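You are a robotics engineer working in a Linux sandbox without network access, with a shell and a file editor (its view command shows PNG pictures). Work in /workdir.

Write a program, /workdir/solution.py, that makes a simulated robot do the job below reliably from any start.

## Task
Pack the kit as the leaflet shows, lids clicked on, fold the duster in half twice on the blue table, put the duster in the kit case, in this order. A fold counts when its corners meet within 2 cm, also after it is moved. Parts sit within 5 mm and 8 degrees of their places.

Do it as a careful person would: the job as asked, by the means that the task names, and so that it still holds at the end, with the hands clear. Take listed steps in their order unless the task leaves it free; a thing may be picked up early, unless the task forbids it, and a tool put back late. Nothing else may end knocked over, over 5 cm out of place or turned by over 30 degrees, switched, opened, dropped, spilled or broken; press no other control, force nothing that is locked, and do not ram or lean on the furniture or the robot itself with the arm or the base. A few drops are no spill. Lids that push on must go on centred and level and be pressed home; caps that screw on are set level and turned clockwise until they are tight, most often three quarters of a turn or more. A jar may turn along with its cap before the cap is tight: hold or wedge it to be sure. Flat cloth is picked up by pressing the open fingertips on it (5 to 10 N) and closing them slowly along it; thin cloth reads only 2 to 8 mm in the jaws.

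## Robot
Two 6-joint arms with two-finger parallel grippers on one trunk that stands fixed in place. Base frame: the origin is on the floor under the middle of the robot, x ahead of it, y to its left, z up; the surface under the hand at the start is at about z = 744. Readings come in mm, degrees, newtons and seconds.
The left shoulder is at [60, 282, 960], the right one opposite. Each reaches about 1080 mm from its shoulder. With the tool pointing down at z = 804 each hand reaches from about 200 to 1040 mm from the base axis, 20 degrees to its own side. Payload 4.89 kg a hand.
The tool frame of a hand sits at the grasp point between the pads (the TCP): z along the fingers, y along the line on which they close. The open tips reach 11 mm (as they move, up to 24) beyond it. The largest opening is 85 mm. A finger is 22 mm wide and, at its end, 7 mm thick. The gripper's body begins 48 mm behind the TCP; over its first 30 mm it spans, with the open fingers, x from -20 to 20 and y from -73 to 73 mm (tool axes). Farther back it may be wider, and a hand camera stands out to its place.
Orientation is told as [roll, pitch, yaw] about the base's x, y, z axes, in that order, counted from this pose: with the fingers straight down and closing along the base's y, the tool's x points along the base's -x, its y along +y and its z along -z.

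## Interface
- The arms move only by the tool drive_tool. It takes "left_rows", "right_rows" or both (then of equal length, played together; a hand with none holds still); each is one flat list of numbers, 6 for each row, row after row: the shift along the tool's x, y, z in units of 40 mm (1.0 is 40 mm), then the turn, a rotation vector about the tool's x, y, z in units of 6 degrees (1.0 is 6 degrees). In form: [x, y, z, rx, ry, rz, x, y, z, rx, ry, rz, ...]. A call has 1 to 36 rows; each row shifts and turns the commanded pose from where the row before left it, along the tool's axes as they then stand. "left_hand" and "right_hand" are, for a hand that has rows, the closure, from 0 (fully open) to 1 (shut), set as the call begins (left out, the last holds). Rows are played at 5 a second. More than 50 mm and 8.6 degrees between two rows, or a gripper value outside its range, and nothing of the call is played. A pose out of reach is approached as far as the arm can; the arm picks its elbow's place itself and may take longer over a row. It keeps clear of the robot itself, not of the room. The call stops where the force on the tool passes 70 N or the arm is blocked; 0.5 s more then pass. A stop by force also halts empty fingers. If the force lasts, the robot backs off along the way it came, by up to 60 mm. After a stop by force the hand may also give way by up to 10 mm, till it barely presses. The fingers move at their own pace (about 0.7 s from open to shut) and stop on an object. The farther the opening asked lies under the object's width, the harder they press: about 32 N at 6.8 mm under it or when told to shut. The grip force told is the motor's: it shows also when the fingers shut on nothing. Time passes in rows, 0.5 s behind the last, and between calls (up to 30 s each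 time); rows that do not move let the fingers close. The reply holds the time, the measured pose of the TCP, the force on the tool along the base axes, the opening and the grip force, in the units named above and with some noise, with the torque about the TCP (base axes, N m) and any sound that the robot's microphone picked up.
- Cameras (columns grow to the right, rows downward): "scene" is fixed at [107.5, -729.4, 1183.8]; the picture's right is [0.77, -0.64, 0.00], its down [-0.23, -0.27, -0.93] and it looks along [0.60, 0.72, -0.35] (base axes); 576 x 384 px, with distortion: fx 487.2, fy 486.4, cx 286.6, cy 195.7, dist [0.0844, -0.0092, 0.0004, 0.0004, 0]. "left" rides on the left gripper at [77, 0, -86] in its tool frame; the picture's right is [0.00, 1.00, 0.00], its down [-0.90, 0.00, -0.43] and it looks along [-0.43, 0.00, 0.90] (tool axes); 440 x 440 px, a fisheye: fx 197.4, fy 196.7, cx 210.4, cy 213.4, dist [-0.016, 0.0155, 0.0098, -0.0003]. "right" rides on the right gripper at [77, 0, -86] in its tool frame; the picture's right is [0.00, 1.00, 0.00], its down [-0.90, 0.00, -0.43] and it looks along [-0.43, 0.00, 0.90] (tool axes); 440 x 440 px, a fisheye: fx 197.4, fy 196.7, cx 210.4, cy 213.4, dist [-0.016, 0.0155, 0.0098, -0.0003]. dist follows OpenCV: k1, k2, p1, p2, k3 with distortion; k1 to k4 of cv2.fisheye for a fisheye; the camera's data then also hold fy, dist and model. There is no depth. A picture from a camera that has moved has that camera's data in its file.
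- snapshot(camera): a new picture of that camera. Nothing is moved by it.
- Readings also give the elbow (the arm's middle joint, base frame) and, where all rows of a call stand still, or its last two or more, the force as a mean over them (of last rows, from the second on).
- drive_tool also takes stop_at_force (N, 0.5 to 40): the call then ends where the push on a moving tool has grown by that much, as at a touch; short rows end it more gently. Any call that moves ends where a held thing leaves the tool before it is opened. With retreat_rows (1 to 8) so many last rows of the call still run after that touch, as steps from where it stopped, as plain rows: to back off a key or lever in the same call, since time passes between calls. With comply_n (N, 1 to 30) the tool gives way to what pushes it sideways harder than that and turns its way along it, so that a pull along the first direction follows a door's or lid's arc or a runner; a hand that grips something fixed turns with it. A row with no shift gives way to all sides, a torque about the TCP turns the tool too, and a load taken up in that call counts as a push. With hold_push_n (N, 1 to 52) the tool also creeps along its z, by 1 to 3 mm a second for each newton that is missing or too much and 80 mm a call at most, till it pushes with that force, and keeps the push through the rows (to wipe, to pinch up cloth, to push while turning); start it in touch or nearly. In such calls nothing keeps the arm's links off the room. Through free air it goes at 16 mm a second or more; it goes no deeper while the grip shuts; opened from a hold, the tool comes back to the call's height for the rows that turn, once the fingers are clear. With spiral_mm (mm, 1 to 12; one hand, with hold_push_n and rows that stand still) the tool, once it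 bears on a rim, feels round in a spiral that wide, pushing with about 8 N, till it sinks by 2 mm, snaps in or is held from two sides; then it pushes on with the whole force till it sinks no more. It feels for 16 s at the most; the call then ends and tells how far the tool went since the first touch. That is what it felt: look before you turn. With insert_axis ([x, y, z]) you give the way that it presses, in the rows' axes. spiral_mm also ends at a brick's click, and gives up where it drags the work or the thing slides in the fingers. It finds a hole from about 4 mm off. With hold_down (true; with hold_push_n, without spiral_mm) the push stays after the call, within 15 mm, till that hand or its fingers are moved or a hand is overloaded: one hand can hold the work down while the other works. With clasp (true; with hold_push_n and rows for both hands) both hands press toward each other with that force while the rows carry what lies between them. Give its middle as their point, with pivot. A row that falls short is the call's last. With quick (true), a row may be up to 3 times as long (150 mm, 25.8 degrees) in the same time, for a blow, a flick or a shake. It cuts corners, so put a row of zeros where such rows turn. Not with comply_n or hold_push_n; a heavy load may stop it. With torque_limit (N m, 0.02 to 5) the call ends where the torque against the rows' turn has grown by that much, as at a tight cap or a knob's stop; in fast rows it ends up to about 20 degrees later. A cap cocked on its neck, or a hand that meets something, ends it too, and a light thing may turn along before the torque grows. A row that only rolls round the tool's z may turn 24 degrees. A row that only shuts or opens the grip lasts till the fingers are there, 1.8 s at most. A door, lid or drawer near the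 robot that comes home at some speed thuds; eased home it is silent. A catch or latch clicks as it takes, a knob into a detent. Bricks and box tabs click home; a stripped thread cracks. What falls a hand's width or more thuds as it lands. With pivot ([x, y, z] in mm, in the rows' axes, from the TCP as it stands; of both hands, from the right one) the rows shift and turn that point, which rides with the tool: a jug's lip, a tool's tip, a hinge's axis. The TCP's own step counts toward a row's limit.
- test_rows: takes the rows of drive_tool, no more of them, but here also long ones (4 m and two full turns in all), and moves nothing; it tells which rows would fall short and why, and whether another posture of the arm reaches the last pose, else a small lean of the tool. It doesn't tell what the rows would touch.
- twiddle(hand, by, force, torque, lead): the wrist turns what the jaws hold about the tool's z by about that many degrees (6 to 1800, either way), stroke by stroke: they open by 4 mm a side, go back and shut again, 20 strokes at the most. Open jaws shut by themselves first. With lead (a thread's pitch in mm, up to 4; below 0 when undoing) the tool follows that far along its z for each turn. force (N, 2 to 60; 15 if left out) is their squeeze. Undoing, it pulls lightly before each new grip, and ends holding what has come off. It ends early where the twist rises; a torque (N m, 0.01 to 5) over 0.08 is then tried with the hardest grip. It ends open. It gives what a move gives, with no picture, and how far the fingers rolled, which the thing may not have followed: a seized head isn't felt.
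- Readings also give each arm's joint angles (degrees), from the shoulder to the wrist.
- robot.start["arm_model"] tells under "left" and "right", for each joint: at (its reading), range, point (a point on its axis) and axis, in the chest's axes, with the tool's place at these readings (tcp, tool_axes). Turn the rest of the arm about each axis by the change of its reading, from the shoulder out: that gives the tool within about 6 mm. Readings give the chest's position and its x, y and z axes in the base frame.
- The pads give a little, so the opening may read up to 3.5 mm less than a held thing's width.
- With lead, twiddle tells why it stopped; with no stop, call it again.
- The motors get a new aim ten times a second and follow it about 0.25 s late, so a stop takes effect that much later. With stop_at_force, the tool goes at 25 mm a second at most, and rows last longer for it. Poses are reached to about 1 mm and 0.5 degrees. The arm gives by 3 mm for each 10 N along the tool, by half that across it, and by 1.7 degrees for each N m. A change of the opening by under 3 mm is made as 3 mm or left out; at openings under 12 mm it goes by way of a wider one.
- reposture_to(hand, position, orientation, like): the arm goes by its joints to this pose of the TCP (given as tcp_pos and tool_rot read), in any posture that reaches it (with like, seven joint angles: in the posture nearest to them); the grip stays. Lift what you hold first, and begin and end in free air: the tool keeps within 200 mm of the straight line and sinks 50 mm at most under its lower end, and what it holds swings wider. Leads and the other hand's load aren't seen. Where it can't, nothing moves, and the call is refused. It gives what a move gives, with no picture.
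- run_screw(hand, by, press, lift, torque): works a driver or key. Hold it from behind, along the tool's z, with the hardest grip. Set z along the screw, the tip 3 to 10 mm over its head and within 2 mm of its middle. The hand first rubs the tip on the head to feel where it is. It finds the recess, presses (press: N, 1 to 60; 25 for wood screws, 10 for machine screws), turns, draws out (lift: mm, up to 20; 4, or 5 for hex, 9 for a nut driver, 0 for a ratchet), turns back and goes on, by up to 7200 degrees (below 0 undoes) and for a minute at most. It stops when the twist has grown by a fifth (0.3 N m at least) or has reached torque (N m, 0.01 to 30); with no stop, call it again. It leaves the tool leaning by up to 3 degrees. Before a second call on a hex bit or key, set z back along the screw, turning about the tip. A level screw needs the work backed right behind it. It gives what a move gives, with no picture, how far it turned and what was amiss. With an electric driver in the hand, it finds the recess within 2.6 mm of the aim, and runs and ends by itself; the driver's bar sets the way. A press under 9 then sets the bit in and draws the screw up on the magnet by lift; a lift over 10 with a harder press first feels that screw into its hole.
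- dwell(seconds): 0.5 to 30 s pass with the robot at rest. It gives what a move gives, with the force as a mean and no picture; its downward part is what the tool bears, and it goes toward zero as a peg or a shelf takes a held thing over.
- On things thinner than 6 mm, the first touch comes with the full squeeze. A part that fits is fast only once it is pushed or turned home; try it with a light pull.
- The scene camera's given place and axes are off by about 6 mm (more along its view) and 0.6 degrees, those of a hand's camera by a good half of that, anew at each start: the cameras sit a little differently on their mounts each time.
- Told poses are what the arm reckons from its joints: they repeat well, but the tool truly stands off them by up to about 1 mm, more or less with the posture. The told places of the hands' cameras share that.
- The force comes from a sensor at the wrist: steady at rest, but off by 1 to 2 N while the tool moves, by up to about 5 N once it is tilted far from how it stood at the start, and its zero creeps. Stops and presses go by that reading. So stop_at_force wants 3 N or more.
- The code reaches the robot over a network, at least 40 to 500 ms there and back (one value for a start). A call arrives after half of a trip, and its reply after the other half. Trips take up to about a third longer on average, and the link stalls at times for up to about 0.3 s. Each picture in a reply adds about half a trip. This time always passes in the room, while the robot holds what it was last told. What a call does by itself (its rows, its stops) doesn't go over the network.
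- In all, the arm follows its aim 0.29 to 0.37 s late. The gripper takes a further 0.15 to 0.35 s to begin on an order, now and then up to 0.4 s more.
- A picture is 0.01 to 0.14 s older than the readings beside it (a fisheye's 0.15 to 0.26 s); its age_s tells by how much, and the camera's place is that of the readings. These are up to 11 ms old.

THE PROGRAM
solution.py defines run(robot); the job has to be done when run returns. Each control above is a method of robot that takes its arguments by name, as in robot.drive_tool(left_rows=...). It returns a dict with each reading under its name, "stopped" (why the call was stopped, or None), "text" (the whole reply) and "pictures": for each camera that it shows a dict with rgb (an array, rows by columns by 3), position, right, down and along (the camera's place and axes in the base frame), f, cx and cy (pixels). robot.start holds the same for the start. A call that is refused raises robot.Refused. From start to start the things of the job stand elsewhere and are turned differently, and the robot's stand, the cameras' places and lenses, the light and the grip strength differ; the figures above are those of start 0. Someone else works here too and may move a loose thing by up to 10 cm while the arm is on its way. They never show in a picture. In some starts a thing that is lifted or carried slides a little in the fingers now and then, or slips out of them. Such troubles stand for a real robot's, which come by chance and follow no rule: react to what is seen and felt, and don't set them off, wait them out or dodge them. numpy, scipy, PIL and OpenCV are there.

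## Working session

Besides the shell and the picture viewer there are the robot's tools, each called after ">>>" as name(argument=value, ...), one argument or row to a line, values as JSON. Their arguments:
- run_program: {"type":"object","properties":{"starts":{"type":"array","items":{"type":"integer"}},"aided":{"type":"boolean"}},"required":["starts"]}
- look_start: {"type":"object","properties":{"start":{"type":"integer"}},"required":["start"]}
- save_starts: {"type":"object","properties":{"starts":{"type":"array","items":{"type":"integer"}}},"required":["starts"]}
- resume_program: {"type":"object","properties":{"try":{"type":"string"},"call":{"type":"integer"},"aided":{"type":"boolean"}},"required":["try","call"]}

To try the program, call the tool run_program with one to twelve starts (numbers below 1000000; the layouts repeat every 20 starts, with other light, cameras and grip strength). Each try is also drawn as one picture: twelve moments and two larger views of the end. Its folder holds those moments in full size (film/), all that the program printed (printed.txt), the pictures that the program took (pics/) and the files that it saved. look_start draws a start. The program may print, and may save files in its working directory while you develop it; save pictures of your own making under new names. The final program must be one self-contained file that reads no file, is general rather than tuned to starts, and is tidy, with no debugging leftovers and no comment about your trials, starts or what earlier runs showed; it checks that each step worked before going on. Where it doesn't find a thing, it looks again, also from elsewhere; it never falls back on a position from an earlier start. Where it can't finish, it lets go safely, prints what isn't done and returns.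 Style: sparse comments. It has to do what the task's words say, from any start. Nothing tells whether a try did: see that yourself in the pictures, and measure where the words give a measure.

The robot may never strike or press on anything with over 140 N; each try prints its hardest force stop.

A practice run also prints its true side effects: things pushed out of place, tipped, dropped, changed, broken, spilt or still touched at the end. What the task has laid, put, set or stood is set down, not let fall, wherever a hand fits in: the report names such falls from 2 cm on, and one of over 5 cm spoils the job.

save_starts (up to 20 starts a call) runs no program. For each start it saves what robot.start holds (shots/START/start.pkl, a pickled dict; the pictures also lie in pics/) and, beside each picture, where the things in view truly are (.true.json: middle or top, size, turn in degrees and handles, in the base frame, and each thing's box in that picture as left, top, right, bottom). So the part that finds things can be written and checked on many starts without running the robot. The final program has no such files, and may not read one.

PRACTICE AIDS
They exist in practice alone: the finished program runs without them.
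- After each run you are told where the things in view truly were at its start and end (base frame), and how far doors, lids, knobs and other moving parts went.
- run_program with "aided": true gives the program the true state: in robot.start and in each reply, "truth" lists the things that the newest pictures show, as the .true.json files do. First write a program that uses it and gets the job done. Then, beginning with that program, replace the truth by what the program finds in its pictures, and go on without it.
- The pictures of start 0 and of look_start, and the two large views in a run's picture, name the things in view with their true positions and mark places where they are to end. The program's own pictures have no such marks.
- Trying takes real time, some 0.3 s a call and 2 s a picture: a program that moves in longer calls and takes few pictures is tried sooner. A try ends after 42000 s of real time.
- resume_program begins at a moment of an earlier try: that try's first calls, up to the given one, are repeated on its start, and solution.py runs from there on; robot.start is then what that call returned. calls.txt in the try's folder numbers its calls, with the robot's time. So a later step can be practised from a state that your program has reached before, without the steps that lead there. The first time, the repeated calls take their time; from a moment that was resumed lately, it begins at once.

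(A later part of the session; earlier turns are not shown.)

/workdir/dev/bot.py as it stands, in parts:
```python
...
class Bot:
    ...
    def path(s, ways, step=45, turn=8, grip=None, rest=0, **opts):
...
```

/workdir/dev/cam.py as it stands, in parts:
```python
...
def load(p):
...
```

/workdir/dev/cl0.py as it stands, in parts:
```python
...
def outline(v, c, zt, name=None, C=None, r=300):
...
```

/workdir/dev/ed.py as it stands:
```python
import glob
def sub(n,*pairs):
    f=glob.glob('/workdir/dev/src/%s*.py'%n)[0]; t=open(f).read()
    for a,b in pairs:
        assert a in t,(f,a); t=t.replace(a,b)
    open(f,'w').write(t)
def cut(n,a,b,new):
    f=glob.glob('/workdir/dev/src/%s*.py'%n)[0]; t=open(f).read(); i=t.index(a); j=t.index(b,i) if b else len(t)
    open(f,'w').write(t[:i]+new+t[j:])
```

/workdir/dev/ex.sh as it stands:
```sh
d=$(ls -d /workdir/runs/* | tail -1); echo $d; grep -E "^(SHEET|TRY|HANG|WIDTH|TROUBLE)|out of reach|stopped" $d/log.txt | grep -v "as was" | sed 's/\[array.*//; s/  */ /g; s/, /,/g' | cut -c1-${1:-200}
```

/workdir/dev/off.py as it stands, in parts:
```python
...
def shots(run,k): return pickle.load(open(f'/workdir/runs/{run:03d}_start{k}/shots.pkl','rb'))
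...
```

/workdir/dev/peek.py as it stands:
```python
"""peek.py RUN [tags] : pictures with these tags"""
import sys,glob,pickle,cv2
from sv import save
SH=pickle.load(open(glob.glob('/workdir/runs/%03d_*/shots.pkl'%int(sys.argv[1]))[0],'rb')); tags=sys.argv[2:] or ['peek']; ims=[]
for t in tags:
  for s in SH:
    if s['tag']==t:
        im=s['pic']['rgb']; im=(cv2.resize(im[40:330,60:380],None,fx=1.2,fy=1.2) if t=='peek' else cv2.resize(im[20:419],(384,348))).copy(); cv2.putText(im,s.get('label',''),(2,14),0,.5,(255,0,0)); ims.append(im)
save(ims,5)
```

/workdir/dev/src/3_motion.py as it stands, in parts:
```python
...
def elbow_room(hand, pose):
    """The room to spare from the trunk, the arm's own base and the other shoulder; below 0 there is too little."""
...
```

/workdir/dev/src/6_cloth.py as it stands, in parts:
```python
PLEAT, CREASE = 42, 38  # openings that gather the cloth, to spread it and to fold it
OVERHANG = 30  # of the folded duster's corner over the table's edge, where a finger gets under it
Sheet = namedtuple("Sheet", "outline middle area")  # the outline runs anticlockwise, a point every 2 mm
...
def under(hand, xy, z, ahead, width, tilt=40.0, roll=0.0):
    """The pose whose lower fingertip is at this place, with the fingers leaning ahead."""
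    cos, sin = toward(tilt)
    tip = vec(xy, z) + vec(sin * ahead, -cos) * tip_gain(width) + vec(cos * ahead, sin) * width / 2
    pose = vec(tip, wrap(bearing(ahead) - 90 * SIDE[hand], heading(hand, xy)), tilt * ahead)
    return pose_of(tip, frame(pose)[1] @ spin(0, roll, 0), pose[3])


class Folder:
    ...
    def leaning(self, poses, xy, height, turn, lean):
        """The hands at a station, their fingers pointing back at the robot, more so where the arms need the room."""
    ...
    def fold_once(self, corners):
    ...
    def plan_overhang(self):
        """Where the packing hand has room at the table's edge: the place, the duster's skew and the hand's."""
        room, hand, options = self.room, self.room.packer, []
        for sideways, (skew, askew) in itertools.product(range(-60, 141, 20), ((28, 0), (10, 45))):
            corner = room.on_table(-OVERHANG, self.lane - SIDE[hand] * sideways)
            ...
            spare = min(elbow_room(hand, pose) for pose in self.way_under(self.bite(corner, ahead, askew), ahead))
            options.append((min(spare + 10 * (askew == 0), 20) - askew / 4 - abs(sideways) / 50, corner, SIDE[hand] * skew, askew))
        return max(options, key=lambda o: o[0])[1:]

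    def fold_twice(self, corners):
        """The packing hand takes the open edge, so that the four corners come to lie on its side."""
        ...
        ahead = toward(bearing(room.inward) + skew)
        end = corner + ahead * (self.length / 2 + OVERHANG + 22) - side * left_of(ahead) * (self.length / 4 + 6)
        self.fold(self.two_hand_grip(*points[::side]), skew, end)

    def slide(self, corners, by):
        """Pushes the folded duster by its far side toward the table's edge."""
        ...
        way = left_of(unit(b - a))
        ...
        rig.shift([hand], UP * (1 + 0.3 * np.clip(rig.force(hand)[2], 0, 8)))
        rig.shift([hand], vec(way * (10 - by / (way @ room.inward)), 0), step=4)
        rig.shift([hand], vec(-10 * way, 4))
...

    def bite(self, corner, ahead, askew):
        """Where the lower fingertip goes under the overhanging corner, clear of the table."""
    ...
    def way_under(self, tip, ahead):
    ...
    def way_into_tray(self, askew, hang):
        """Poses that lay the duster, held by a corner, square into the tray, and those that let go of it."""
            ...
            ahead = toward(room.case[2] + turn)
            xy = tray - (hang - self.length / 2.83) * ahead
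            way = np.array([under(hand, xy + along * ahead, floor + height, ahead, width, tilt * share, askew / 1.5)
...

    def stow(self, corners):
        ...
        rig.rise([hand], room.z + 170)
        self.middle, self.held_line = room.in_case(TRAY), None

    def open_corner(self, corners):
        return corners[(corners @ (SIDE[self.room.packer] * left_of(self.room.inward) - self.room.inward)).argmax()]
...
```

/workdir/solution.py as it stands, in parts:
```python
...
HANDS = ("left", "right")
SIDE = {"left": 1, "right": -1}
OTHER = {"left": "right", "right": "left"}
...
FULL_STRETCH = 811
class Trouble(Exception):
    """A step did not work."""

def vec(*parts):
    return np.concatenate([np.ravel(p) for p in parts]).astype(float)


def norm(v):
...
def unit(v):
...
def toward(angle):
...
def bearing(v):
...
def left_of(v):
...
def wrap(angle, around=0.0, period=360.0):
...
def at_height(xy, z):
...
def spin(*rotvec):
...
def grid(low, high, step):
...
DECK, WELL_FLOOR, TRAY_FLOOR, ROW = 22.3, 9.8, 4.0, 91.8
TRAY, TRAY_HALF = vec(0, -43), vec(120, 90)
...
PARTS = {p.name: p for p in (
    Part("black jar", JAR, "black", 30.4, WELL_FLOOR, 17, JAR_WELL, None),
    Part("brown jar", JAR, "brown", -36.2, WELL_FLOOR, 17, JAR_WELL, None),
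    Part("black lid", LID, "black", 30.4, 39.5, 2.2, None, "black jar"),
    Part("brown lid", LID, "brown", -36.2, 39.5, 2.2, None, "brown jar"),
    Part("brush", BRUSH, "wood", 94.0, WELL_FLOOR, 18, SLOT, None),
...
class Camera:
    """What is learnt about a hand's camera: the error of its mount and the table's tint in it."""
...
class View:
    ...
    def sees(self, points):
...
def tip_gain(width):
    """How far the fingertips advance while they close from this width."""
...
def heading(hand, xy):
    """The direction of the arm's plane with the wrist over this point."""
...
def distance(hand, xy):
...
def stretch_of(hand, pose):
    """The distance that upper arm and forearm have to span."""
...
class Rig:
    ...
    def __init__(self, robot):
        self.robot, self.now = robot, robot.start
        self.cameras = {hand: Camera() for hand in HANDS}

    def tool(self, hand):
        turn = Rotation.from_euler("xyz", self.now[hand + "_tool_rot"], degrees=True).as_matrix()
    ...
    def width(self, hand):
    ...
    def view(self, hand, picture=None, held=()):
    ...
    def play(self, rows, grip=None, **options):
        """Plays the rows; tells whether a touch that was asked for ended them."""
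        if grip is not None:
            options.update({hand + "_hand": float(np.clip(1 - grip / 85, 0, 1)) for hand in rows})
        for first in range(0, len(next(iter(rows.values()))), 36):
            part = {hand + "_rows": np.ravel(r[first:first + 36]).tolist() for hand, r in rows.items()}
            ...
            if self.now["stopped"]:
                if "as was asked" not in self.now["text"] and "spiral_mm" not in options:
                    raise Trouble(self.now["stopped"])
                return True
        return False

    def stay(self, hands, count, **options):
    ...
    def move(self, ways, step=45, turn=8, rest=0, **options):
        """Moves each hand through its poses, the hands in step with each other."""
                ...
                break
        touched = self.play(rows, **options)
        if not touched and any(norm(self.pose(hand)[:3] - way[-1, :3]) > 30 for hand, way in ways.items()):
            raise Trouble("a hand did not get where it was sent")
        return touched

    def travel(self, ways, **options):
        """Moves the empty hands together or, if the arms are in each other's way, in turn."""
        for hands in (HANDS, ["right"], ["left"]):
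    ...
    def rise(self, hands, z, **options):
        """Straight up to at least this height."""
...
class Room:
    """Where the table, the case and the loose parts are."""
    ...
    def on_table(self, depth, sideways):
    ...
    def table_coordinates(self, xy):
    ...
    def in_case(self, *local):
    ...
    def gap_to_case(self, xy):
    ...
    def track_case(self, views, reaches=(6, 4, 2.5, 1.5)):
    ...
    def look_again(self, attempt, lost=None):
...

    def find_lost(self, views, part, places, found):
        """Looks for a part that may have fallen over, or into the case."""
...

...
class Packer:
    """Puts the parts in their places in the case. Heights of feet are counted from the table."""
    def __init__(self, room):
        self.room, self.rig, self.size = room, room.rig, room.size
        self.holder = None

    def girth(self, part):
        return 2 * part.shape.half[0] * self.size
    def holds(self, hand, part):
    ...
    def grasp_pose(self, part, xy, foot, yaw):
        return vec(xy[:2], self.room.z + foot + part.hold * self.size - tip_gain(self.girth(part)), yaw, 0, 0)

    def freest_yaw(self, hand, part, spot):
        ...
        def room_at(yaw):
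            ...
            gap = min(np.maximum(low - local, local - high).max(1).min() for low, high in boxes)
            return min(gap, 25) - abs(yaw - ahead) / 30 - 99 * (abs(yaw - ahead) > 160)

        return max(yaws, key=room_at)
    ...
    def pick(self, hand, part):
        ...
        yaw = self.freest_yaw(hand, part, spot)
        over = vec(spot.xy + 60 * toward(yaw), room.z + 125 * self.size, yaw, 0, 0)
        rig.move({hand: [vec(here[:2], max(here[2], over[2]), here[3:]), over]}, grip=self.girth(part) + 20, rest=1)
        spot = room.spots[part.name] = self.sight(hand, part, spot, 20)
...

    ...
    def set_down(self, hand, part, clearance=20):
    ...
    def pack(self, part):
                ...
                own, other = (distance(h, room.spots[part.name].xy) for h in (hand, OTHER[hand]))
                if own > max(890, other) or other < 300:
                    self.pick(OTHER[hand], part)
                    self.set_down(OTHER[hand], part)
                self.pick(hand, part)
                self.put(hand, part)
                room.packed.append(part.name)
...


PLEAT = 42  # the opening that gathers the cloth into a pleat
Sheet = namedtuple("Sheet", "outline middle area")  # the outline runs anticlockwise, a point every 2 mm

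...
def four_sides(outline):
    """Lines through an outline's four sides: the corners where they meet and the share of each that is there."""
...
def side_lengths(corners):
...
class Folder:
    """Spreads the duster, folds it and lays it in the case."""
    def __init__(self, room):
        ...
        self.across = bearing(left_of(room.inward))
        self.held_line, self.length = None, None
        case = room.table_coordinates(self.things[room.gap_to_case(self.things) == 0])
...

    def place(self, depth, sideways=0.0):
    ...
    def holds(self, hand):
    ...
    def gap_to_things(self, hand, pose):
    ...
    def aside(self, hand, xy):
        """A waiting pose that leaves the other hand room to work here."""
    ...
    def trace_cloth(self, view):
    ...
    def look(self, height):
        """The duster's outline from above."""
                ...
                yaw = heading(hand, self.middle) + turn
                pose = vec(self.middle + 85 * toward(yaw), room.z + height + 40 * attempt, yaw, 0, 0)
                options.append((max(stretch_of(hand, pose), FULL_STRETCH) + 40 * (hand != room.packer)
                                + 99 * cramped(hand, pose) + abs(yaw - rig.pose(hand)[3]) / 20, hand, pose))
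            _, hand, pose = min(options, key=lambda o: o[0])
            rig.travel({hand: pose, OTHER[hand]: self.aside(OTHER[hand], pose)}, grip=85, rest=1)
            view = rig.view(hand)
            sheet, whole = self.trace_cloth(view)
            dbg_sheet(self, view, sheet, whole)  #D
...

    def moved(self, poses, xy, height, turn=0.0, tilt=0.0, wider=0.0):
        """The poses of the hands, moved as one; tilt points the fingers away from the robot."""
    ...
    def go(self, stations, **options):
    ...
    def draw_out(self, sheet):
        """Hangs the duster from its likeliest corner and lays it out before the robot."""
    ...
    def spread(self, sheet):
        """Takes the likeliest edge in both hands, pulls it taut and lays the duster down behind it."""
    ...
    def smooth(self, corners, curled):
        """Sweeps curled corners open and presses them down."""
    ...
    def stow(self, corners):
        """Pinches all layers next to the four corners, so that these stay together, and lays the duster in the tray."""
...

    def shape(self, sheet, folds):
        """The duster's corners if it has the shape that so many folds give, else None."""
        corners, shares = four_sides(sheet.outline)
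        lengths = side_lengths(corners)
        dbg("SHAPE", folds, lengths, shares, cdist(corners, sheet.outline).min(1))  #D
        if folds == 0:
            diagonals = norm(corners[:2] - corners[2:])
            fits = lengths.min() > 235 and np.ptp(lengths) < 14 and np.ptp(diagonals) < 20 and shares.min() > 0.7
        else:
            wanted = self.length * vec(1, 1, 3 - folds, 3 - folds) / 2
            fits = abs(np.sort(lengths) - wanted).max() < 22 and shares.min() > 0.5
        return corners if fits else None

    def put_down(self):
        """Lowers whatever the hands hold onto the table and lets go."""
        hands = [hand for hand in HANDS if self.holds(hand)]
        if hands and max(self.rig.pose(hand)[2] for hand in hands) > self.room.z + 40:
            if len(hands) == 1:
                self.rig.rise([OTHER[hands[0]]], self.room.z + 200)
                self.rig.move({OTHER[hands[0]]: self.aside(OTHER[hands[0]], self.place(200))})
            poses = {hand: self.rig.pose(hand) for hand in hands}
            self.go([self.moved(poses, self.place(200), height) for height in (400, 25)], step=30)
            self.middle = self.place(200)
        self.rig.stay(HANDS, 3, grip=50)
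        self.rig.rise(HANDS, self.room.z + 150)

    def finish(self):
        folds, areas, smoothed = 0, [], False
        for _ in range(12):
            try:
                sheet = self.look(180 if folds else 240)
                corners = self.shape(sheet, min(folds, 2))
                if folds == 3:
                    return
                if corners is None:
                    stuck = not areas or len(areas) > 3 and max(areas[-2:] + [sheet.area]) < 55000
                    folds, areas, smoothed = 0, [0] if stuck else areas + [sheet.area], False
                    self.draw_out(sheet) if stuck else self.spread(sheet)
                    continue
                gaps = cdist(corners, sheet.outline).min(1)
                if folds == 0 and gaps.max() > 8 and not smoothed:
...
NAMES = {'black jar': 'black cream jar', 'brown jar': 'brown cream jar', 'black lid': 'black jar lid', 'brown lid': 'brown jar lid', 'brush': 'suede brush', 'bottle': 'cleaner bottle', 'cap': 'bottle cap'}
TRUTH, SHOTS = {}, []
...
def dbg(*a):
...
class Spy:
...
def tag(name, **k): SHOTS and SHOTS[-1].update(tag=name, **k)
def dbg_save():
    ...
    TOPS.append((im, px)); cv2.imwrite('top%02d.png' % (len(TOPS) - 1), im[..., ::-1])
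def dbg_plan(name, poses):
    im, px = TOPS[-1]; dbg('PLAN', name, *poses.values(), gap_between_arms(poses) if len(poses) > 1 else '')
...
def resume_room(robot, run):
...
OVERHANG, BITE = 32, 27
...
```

```bash
cd /workdir/dev && python3 - <<'E'
from ed import *
sub('3',('''        self.cameras = {hand: Camera() for hand in HANDS}
''','''        self.cameras = {hand: Camera() for hand in HANDS}
        self.opened = True
'''),
('''        if grip is not None:
''','''        if grip is not None:
            self.opened = all(grip > max(self.width(hand) - 2, 0) for hand in rows)
'''),
('''                if "as was asked" not in self.now["text"] and "spiral_mm" not in options:
                    raise Trouble(self.now["stopped"])
''','''                if "as was asked" not in self.now["text"] and "spiral_mm" not in options:
                    raise (Slip if "left the tool" in self.now["stopped"] else Trouble)(self.now["stopped"])
'''),
('''        touched = self.play(rows, **options)
''','''        try:
            touched = self.play(rows, **options)
        except Slip:
            if not self.opened:
                raise
            return self.move({hand: way[-1] for hand, way in ways.items()}, step, turn, rest, **options)
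'''))
sub('1',('''def vec(''','''class Slip(Trouble):
    """What a hand held has left it."""


def vec('''))
sub('6',('spin(0, roll, 0)','spin(0, -roll, 0)'),('(hang - self.length / 2.83) * ahead','(hang - 8 - self.length / 2.83) * ahead'),
('''            _, hand, pose = min(options, key=lambda o: o[0])
            rig.travel({hand: pose, OTHER[hand]: self.aside(OTHER[hand], pose)}, grip=85, rest=1)
''','''            _, hand, pose = min(options, key=lambda o: o[0])
            rig.travel({hand: pose, OTHER[hand]: self.aside(OTHER[hand], pose)}, grip=85, rest=1)
            self.looker = hand
'''),('self.held_line, self.length = None, None','self.held_line = self.length = self.looker = None\n        self.areas, self.smoothed = [], False'),
('    def moved(self','''    def parallax(self, sheet, corners):
        """How far the outline shifts at each corner when seen from farther aside: half of the corner's height."""
        hand, pose = self.looker, self.rig.pose(self.looker)
        shifts = [pose + vec(sign * 170 * left_of(toward(pose[3])), 0, 0, 0, 0) for sign in (1, -1)]
        pose = max(shifts, key=lambda p: min(elbow_room(hand, p), FULL_STRETCH - stretch_of(hand, p)))
        self.rig.travel({hand: pose, OTHER[hand]: self.aside(OTHER[hand], pose)}, rest=1)
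        other, _ = self.trace_cloth(self.rig.view(hand))
        tag("second")  #D
        if not other:
            raise Trouble("the duster is not in view")
        apart = cdist(sheet.outline, other.outline)
        near = cdist(corners, np.vstack([sheet.outline, other.outline])) < 40
        return (near * vec(apart.min(1), apart.min(0))).max(1)

    def moved(self'''))
cut('6','    def shape(',None,'''    def shape(self, sheet, folds):
        """The duster's corners if it has the shape that so many folds give, else None."""
        corners, shares = four_sides(sheet.outline)
        lengths = side_lengths(corners)
        dbg("SHAPE", folds, lengths, shares, cdist(corners, sheet.outline).min(1), np.sort(cv2.minAreaRect(sheet.outline.astype(np.float32))[1]), self.length)  #D
        if folds == 0:
            diagonals = norm(corners[:2] - corners[2:])
            fits = lengths.min() > 235 and np.ptp(lengths) < 12 and np.ptp(diagonals) < 18 and shares.min() > 0.7
        else:
            wanted = self.length * vec(1, 1, 3 - folds, 3 - folds) / 2
            fits = abs(np.sort(lengths) - wanted).max() < 22 and shares.min() > 0.4
        return corners if fits else None

    def put_down(self):
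        """Lowers whatever the hands hold onto the table and lets go."""
        hands = [hand for hand in HANDS if self.holds(hand)]
        if len(hands) == 1:
            self.rig.rise([OTHER[hands[0]]], self.room.z + 200)
            self.rig.move({OTHER[hands[0]]: self.aside(OTHER[hands[0]], self.place(200))})
        if hands:
            self.rig.rise(hands, self.room.z + 330, step=30)
            poses = {hand: self.rig.pose(hand) for hand in hands}
            self.go([self.moved(poses, self.place(200), height) for height in (400, 35)], step=30)
            self.middle, self.areas = self.place(200), []
        self.rig.stay(HANDS, 3, grip=50)
        self.rig.rise(HANDS, self.room.z + 150)

    def flatten(self, sheet, leeway):
        """Gives the duster's corners if it lies flat; else takes one step toward that."""
        corners = self.shape(sheet, 0)
        if corners is not None:
            raised, missing = self.parallax(sheet, corners), cdist(corners, sheet.outline).min(1)
            dbg_flat(self, corners, raised, missing)  #D
            if raised.max() > 6.5 and not self.smoothed:
                self.smoothed = True
                return self.smooth(corners, raised > 6.5)
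            if max(raised.max(), missing.max()) < 9 + leeway:
                return corners
        stuck = not self.areas or len(self.areas) > 2 and max(self.areas[-2:] + [sheet.area]) < 52000
        self.areas, self.smoothed = [0] if stuck else self.areas + [sheet.area], False
        return self.draw_out(sheet) if stuck else self.spread(sheet)

    def finish(self):
        """Looks before each step, and begins anew where the duster is not as the last step should have left it."""
        room, folds = self.room, 0
        for step in range(STEPS):
            try:
                sheet = self.look(180 if folds else 240)
                corners = self.shape(sheet, folds) if folds else None
                if corners is None:
                    folds, corners = 0, self.flatten(sheet, step / 6)
                    if corners is not None:
                        self.fold_once(corners)
                        folds, self.areas = 1, []
                elif folds == 1:
                    self.fold_twice(corners)
                    folds = 2
                    room.check_case()
                elif room.gap_to_case(sheet.outline).max() < 8:
                    return
                elif room.table_coordinates(self.open_corner(corners))[0] > 7 - OVERHANG:
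                    self.slide(corners, room.table_coordinates(self.open_corner(corners))[0] + OVERHANG)
                else:
                    self.stow(corners)
            except Trouble as trouble:
                dbg("TROUBLE", "duster", trouble)  #D
                self.put_down()
        raise Trouble("the duster is not folded and in the case")
''')
sub('6',('Sheet = namedtuple','STEPS = 16\nSheet = namedtuple'))
sub('4',('    def find_lost(','''    def check_case(self):
        """Makes sure that the case still stands where it stood."""
        hand, yaw = self.packer, heading(self.packer, self.case)
        self.rig.move({hand: vec(self.case[:2] + 85 * toward(yaw), self.z + 220, yaw, 0, 0)}, grip=85, rest=1)
        if not self.track_case([self.rig.view(hand)]):
            self.look_again(0)

    def find_lost('''))
sub('8',('def dbg_plan(','''def dbg_flat(f, corners, raised, missing):
    if not TRUTH: return dbg('FLAT', raised, missing)
    C = np.array(TRUTH['duster']['own_corners']); C = C[cdist(corners, C[:, :2]).argmin(1)]
    dbg('FLAT', raised.round(), missing.round(), 'z', (C[:, 2] - f.room.z).round(), 'off', norm(C[:, :2] - corners).round())
def dbg_plan('''))
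E
cat > exp.py <<'E'
class F(Folder):
    def plan_overhang(self):
        return self.room.on_table(-OVERHANG, self.lane + 100), -10, 45
def run(robot):
    robot = Spy(robot)
    try:
        room = resume_room(robot, 35); f = F(room); rig = room.rig; f.middle = f.place(170)
        dbg('TRY', Folder.plan_overhang(f))
        f.finish()
    except Trouble as t:
        dbg('TROUBLE', t)
    finally:
        dbg_save()
E
sed -i 's/SHEET|TRY|HANG/SHEET|TRY|FLAT|SHAPE|track|HANG/' ex.sh; cd ..; python3 dev/build.py exp; cat > /tmp/t.py <<'E'
import sys,glob; sys.path[:0]=['/workdir','/workdir/dev']
from solution import *
import os; os.chdir('/tmp')
for d in sorted(glob.glob('/workdir/runs/035_*')):
    SH=pickle.load(open(d+'/shots.pkl','rb')); st=[s for s in SH if 'room' in s][-1]['room']
    room=Room.__new__(Room); room.__dict__.update(st); room.packer='right'; room.rig=None; room.packed=list(PARTS); room.spots={}
    c=grid((0,-600),(700,600),3); room.cells=room.on_table(c[...,:1],c[...,1:]); room.yellow=np.zeros(c.shape[:2],bool); room.gap_to_back=np.ones(c.shape[:2])
    f=Folder(room); f.length=292; corner,skew,askew=f.plan_overhang(); a=toward(bearing(room.inward)+45+skew+askew)
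    w=f.way_into_tray(askew,186)
    P={'left':vec(0,130,0,f.across-180,0,0),'right':vec(0,-130,0,f.across,0,0)}
    ls=[f.leaning(P,room.on_table(dd,f.lane),h,0,0) for dd,h in ((-35,350),(-35,120),(50,60))]
    print(d[-2:],room.on_table(0,f.lane).round(),round(f.margin),corner.round(),skew,askew,[round(elbow_room('right',p)) for p in f.way_under(f.bite(corner,a,askew),a)],w[4].round(),round(f.gap_to_things('right',w[4])),[(round(norm(l['left'][4:])),round(min(elbow_room(*i) for i in l.items()))) for l in ls])
E
python3 /tmp/t.py
```

```text
1663 lines
60 [413.  95.] 50 [383.  94.] -28 0 [127, 14, 25, 56] [ 594. -308.  767.  111.   28.   11.] -4 [(0, 111), (0, 107), (0, 149)]
62 [477.  13.] 50 [447.  15.] -28 0 [128, 31, 51, 78] [ 801. -347.  756.  -38.  -18.  -24.] -4 [(0, 204), (0, 190), (0, 244)]
63 [316. -14.] 50 [284.  24.] -28 0 [72, 7, 7, 36] [ 734. -382.  764. -130.  -23.   19.] -5 [(0, 91), (0, 86), (0, 116)]
64 [536. 114.] 22 [506. 110.] -28 0 [167, 92, 114, 137] [ 720. -142.  762.   67.   28.  -12.] -7 [(0, 210), (0, 199), (0, 254)]
65 [490. -22.] 50 [460. -25.] -28 0 [130, 41, 63, 88] [ 723. -275.  755.   50.   23.  -19.] -5 [(0, 208), (0, 195), (0, 252)]
66 [441. -19.] 50 [411. -21.] -28 0 [106, 14, 30, 59] [ 760. -517.  763. -150.  -15.   26.] -5 [(0, 172), (0, 163), (0, 213)]
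67 [481.   5.] 50 [451.   6.] -28 0 [126, 32, 53, 79] [ 760. -421.  753. -126.  -24.   17.] -6 [(0, 212), (0, 197), (0, 250)]
68 [526.  13.] 50 [496.  15.] -28 0 [150, 69, 92, 116] [ 808. -387.  757.   45.   21.  -21.] -6 [(0, 244), (0, 230), (0, 288)]
69 [537.  18.] 50 [508.  21.] -28 0 [153, 76, 100, 123] [ 784. -614.  753. -101.  -20.    4.] -1 [(0, 250), (0, 234), (0, 295)]
70 [546.   7.] 50 [516.   8.] -28 0 [164, 87, 111, 134] [ 673. -415.  761.   88.   30.   -1.] -5 [(0, 263), (0, 251), (0, 308)]
71 [550.  35.] 46 [520.  34.] -28 0 [175, 98, 121, 145] [ 725. -309.  771.  103.   29.    7.] -4 [(0, 254), (0, 245), (0, 300)]
81 [231.  58.] 50 [209. 199.] -10 45 [50, -5, 2, 9] [ 542. -406.  765. -134.  -41.    2.] -5 [(0, 16), (0, 16), (0, 27)]
```

```bash
cd /workdir/dev && python3 - <<'E'
from ed import *
sub('6',('''            options.append((min(spare + 10 * (askew == 0), 20) - askew / 4 - abs(sideways) / 50, corner, SIDE[hand] * skew, askew))
''','''            crowded = max(340 - distance(OTHER[hand], corner), 0)
            options.append((min(spare, 12) - askew / 4 - abs(sideways) / 50 - crowded, corner, SIDE[hand] * skew, askew))
'''))
E
cd ..; python3 dev/build.py exp; python3 /tmp/t.py | tail -1; sed -i 's/STEPS = 16/STEPS = 6/' solution.py;  python3 dev/dry.py 35 71 3 4 5 8
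```

```text
1664 lines
81 [231.  58.] 50 [204.  99.] -10 45 [49, -10, -4, 4] [ 542. -406.  765. -134.  -41.    2.] -5 [(0, 16), (0, 16), (0, 27)]
217
TROUBLE duster the case is not in view
TROUBLE the duster is not folded and in the case
    1058.4 r [734.3,
```

>>> resume_program(
  try="035_start63",
  call=237,
  aided=true,
)

```text
start 63: the program ran to its end; ended at 797 s after 91 calls; force stops 0; side effects: none; picture: runs/045_start63/film.png
truly, at the start (base frame, mm): kit case middle [630.0, -339.0, 753.0], turned 95.0 degrees; cleaner bottle middle [429.0, 44.0, 789.0], turned -155.0 degrees; suede brush middle [381.0, 329.0, 758.0], turned 108.0 degrees; brown cream jar middle [456.0, -87.0, 761.0], turned -97.0 degrees; black cream jar middle [603.0, 330.0, 761.0], turned 163.0 degrees; bottle cap middle [402.0, 228.0, 753.0], turned 24.0 degrees; brown jar lid middle [618.0, 1.0, 747.0], turned 149.0 degrees; black jar lid middle [674.0, -97.0, 747.0], turned 130.0 degrees; duster middle [660.0, 234.0, 761.0], its own corners [[582.0, 294.0, 747.0], [650.0, 224.0, 742.0], [615.0, 183.0, 764.0], [696.0, 334.0, 742.0]], 26% lying open; blue table top [680.0, -60.0, 741.0], turned -86.0 degrees; kit case top [677.0, -336.0, 745.0], turned 95.0 degrees; kit leaflet middle [927.0, -169.0, 868.0], turned -86.0 degrees
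truly, at the end (base frame, mm): kit case middle [632.0, -340.0, 753.0], turned 95.0 degrees; cleaner bottle middle [540.0, -454.0, 799.0], turned 98.0 degrees; suede brush middle [525.0, -246.0, 768.0], turned 95.0 degrees; brown cream jar middle [537.0, -389.0, 771.0], turned 152.0 degrees; black cream jar middle [531.0, -314.0, 771.0], turned 122.0 degrees; bottle cap middle [540.0, -454.0, 840.0], turned -126.0 degrees; brown jar lid middle [537.0, -389.0, 790.0], turned 38.0 degrees; black jar lid middle [531.0, -314.0, 790.0], turned 58.0 degrees; duster middle [663.0, -321.0, 749.0], its own corners [[732.0, -247.0, 747.0], [731.0, -251.0, 749.0], [718.0, -247.0, 758.0], [729.0, -245.0, 746.0]], 26% lying open; blue table top [680.0, -60.0, 741.0], turned -86.0 degrees; kit case top [679.0, -336.0, 745.0], turned 95.0 degrees; kit leaflet middle [927.0, -169.0, 868.0], turned -86.0 degrees
```

```bash
cd /workdir; bash dev/ex.sh | cut -c1-200 | tail -60; cd dev; python3 peek.py 45 sheet hang
```

```text
/workdir/runs/045_start63
TRY (array([283.74,24.23]),-28,0)
SHEET 0 True 86079 [[398,-84,2],[401,211,3],[110,210,3],[105,-80,3]] 10:295 20:411 21:291 30:292 31:415 32:289 1.0
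SHAPE 0 [294.95 296.18 290.87 292.44] [1.01 1. 1. 1.01] [3.44 4.52 4.93 4.88] [296.5 297.61] None
FLAT [ 2. 13. 2. 3.] [3. 5. 5. 5.] z [3. 2. 3. 3.] off [2. 1. 2. 4.]
SHEET 1 True 86037 [[398,-84,2],[401,211,3],[110,210,3],[105,-80,3]] 10:295 20:411 21:291 30:292 31:415 32:289 1.0
SHAPE 0 [294.82 297.15 290.01 292.15] [1.01 1.01 1.01 1.01] [4. 4.78 4.69 4.88] [296.5 298.16] None
FLAT [2. 3. 3. 2.] [4. 5. 5. 5.] z [3. 2. 3. 3.] off [2. 1. 2. 4.]
WIDTH [2.4,2.4]
HANG hang 128.77 tip 168.3 [[-33,-83,36],[-40,210,37],[-44,210,44],[-46,-83,41]] 10:293 20:292 21:8 30:13 31:293 32:292
SHEET 2 True 43716 [[88,-83,3],[90,213,2],[95,210,4],[91,-83,5]] 10:295 20:292 21:6 30:3 31:295 32:292 0.52
SHAPE 1 [147.36 297.69 146.59 298.45] [1. 1. 1. 1.] [4.38 0.53 5.11 4.84] [149.49 303.03] 293.53
WIDTH [3.6,6.0]
HANG hang 128.77 tip 169.96 [[-50,171,30],[-54,173,31],[-62,177,43],[-43,171,36]] 10:4 20:18 21:14 30:9 31:12 32:20
track [-1.01 -0.2 0.16] 0.91
SHEET 3 True 22416 [[18,157,2],[17,158,4],[26,155,8],[22,154,2]] 10:2 20:10 21:10 30:4 31:6 32:7 0.27
SHAPE 2 [154.91 149.12 149.19 147. ] [1.02 1. 1. 1.02] [3.83 4.24 2.97 3.92] [149.66 155.66] 293.53
SHEET 4 True 22462 [[-19,159,1],[-20,160,3],[-12,158,8],[-15,157,1]] 10:2 20:9 21:9 30:4 31:6 32:7 0.27
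SHAPE 2 [157.22 149.19 146.27 148.21] [1.01 0.99 1.01 1.01] [4.94 4.53 1.56 4.34] [150.53 156.73] 293.53
WIDTH [3.6]
HANG clasped 0 tip 5.08 [[-16,164,24],[-18,164,25],[-8,160,29],[-10,163,22]] 10:2 20:9 21:11 30:6 31:8 32:7
HANG up 187.59 tip 319.32 [[131,268,339],[130,269,341],[140,268,339],[135,267,336]] 10:2 20:9 21:10 30:5 31:7 32:5
HANG laid 187.59 tip 23.77 [[384,-214,40],[385,-214,42],[376,-208,41],[386,-215,38]] 10:2 20:9 21:10 30:3 31:4 32:12
SHEET 5 True 22097 [[399,-197,7],[398,-201,9],[385,-196,18],[396,-195,6]] 10:4 20:17 21:16 30:3 31:7 32:16 0.26
SHAPE 2 [148.74 146.58 154.15 147.05] [1.05 1.02 1. 1.03] [4.6 3.79 2.92 4.72] [149.65 155.8 ] 293.53
```

View /tmp/m.png

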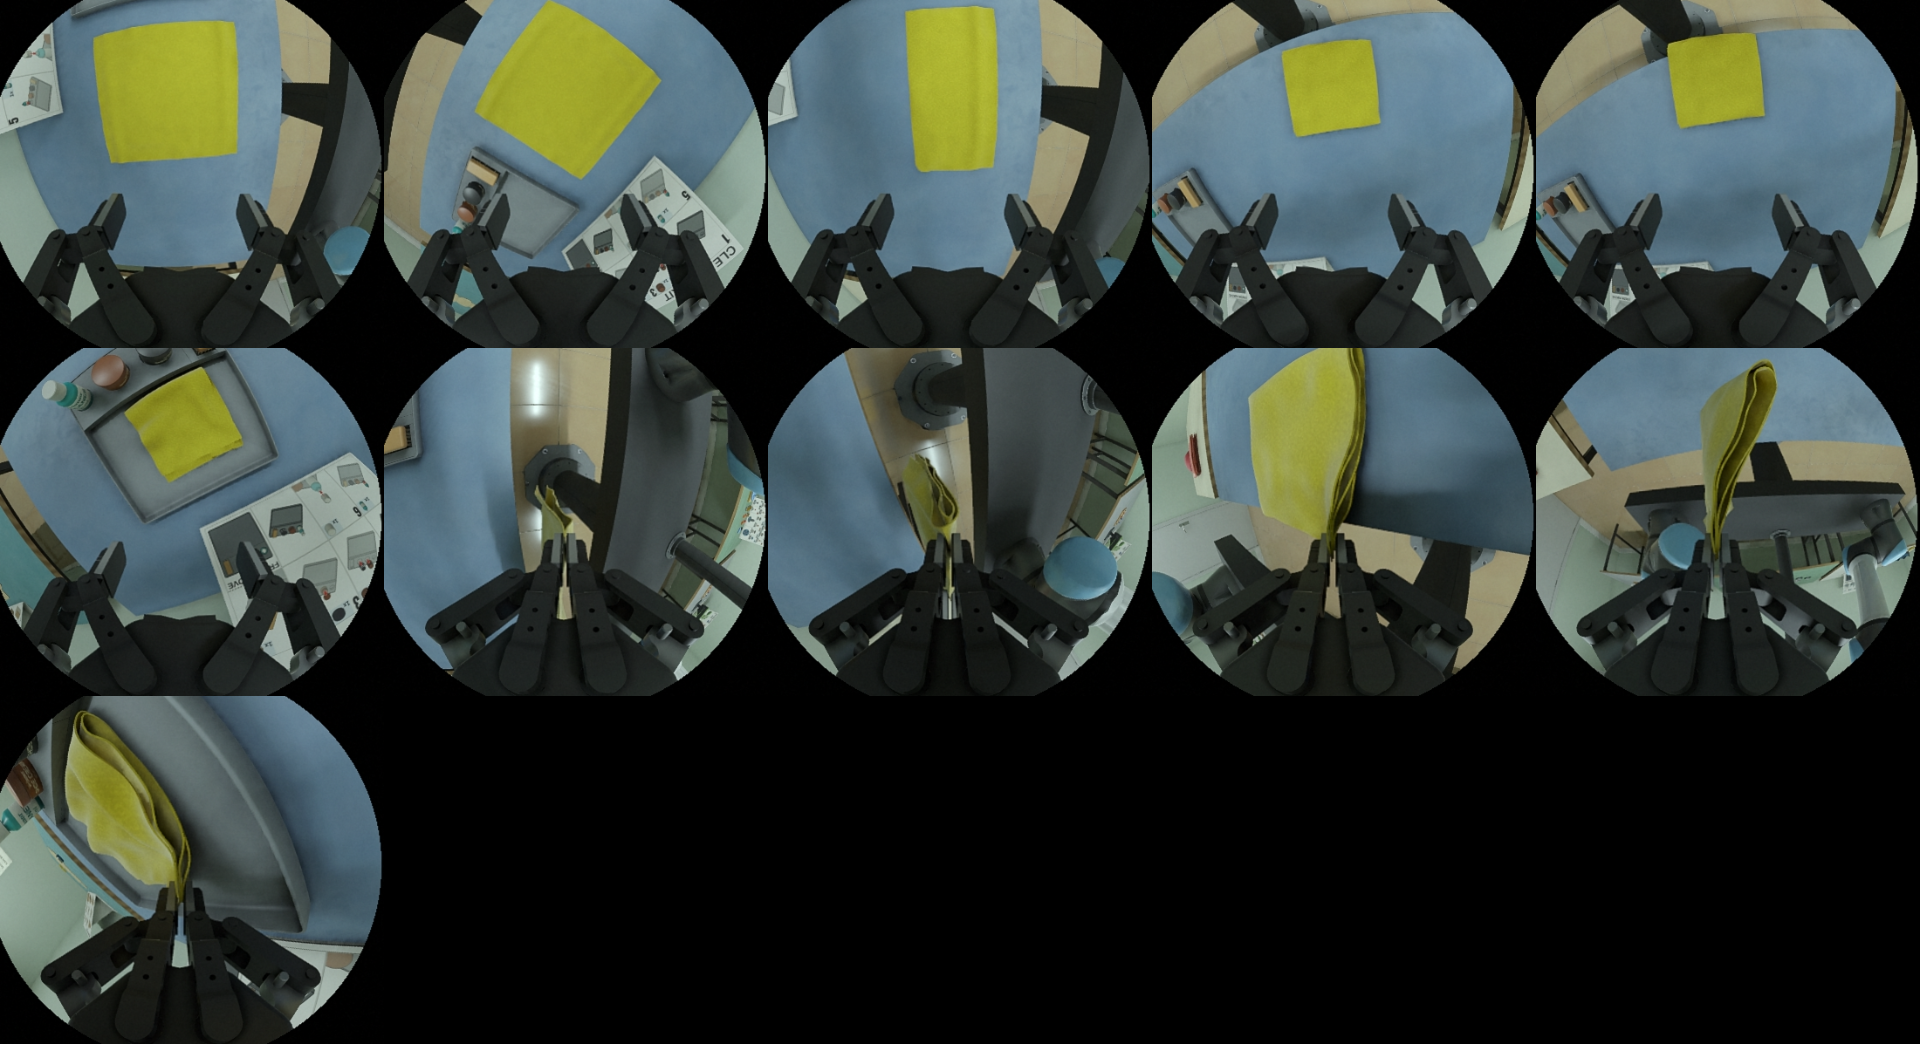

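```bash
cd /workdir/dev && python3 - <<'E'
from ed import *
sub('6',('self.middle + 85 * toward(yaw)','self.middle + 55 * toward(yaw)'),
('''        other, _ = self.trace_cloth(self.rig.view(hand))
''','''        view = self.rig.view(hand)
        other, _ = self.trace_cloth(view)
'''),
('''        return (near * vec(apart.min(1), apart.min(0))).max(1)
''','''        seen = view.sees(at_height(corners + 8 * unit(corners - sheet.middle), self.room.z))
        return (near * vec(apart.min(1), apart.min(0))).max(1) * seen
'''),
('way * (10 - by / (way @ room.inward))','way * (16 - by / (way @ room.inward))'),
('OVERHANG = 30 ','OVERHANG = 33 '),
('self.length / 2 + OVERHANG + 22','self.length / 2 + OVERHANG + 24'),
('''        self.middle, self.held_line = room.in_case(TRAY), None

''','''        self.middle, self.held_line = room.in_case(TRAY), way[4:5, :2]

    def pat(self, corners):
        """Strokes down the corners that the fingers have bent up."""
        room, rig, hand = self.room, self.rig, self.room.packer
        corner = corners[cdist(corners, self.held_line).argmin()]
        out = unit(corner - corners.mean(0))
        yaw = wrap(bearing(out) + 90, heading(hand, corner), 180)
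        way = [vec(corner - inset * out, room.z + TRAY_FLOOR + height, yaw, 0, 0)
               for inset, height in ((45, 150), (45, 34), (22, 14), (20, -4))]
        rig.move({hand: way[0]}, grip=0)
        rig.move({hand: way[1]}, step=25, rest=1)
        rig.move({hand: way[2:]}, step=3, stop_at_force=4)
        rig.rise([hand], room.z + 170, step=25)

'''),
('''                elif room.gap_to_case(sheet.outline).max() < 8:
                    return
''','''                elif room.gap_to_case(sheet.outline).max() < 8:
                    if self.held_line is None:
                        return
                    self.pat(corners)
                    self.held_line = None
'''))
sub('5',('''        self.holder = None

    def girth''','''        self.holder, self.pitch = None, 0

    def girth'''),
('''        return vec(xy[:2], self.room.z + foot + part.hold * self.size - tip_gain(self.girth(part)), yaw, 0, 0)
''','''        z = self.room.z + foot + part.hold * self.size - tip_gain(self.girth(part))
        return vec(xy[:2], z, yaw, self.pitch * toward(yaw))

    def cramp(self, hand, xy, yaw):
        """The room that the arm lacks at this grasp, and the pitch of the fingers that makes it least."""
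        lacks = {pitch: max(-elbow_room(hand, vec(xy, self.room.z + 25, yaw, pitch * toward(yaw))), 0)
                 for pitch in (0, -12, 12, -20, 20, -28, 28)}
        return min(lacks.values()), min(lacks, key=lacks.get)
'''),
('''- 99 * (abs(yaw - ahead) > 160)
''','''- 99 * (abs(yaw - ahead) > 160) - self.cramp(hand, spot.xy, yaw)[0]
'''),
('''        over = vec(spot.xy + 60 * toward(yaw), room.z + 125 * self.size, yaw, 0, 0)
''','''        self.pitch = self.cramp(hand, spot.xy, yaw)[1]
        over = vec(spot.xy + 60 * toward(yaw), room.z + 125 * self.size, yaw, self.pitch * toward(yaw))
'''),
('''                if own > max(890, other) or other < 300:
                    self.pick(OTHER[hand], part)
                    self.set_down(OTHER[hand], part)
                self.pick(hand, part)
''','''                self.pick(OTHER[hand] if own > max(890, other) or other < 300 else hand, part)
                if self.holder != hand or self.pitch:
                    self.set_down(self.holder, part)
                    self.pick(hand, part)
'''))
E
cd ..; python3 dev/build.py; cat > /tmp/t2.py <<'E'
import sys,glob; sys.path[:0]=['/workdir','/workdir/dev']
from solution import *
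import os,json; os.chdir('/tmp')
class R: z=744; rig=None; size=1
p=Packer(R)
for k in range(20):
    T={t['name']:t for f in glob.glob('/workdir/shots/%d/pics/*.true.json'%k) for t in (lambda j: j if isinstance(j,list) else j.get('things',[]))(json.load(open(f))) if 'centre' in t}
    for n,m in NAMES.items():
        if m not in T: continue
        xy=vec(T[m]['centre'][:2]); own,other=distance('right',xy),distance('left',xy); h='left' if own>max(890,other) or other<300 else 'right'
        c=[p.cramp(h,xy,heading(h,xy)+d) for d in (-90,-40,0,40,90)]
        if any(x[1] for x in c): print(k,n,xy,h,[(round(a),b) for a,b in c])
E
python3 /tmp/t2.py
```

```text
1690 lines
1 bottle [279. 344.] left [(0, -28), (0, -20), (0, -20), (6, -28), (0, 28)]
```

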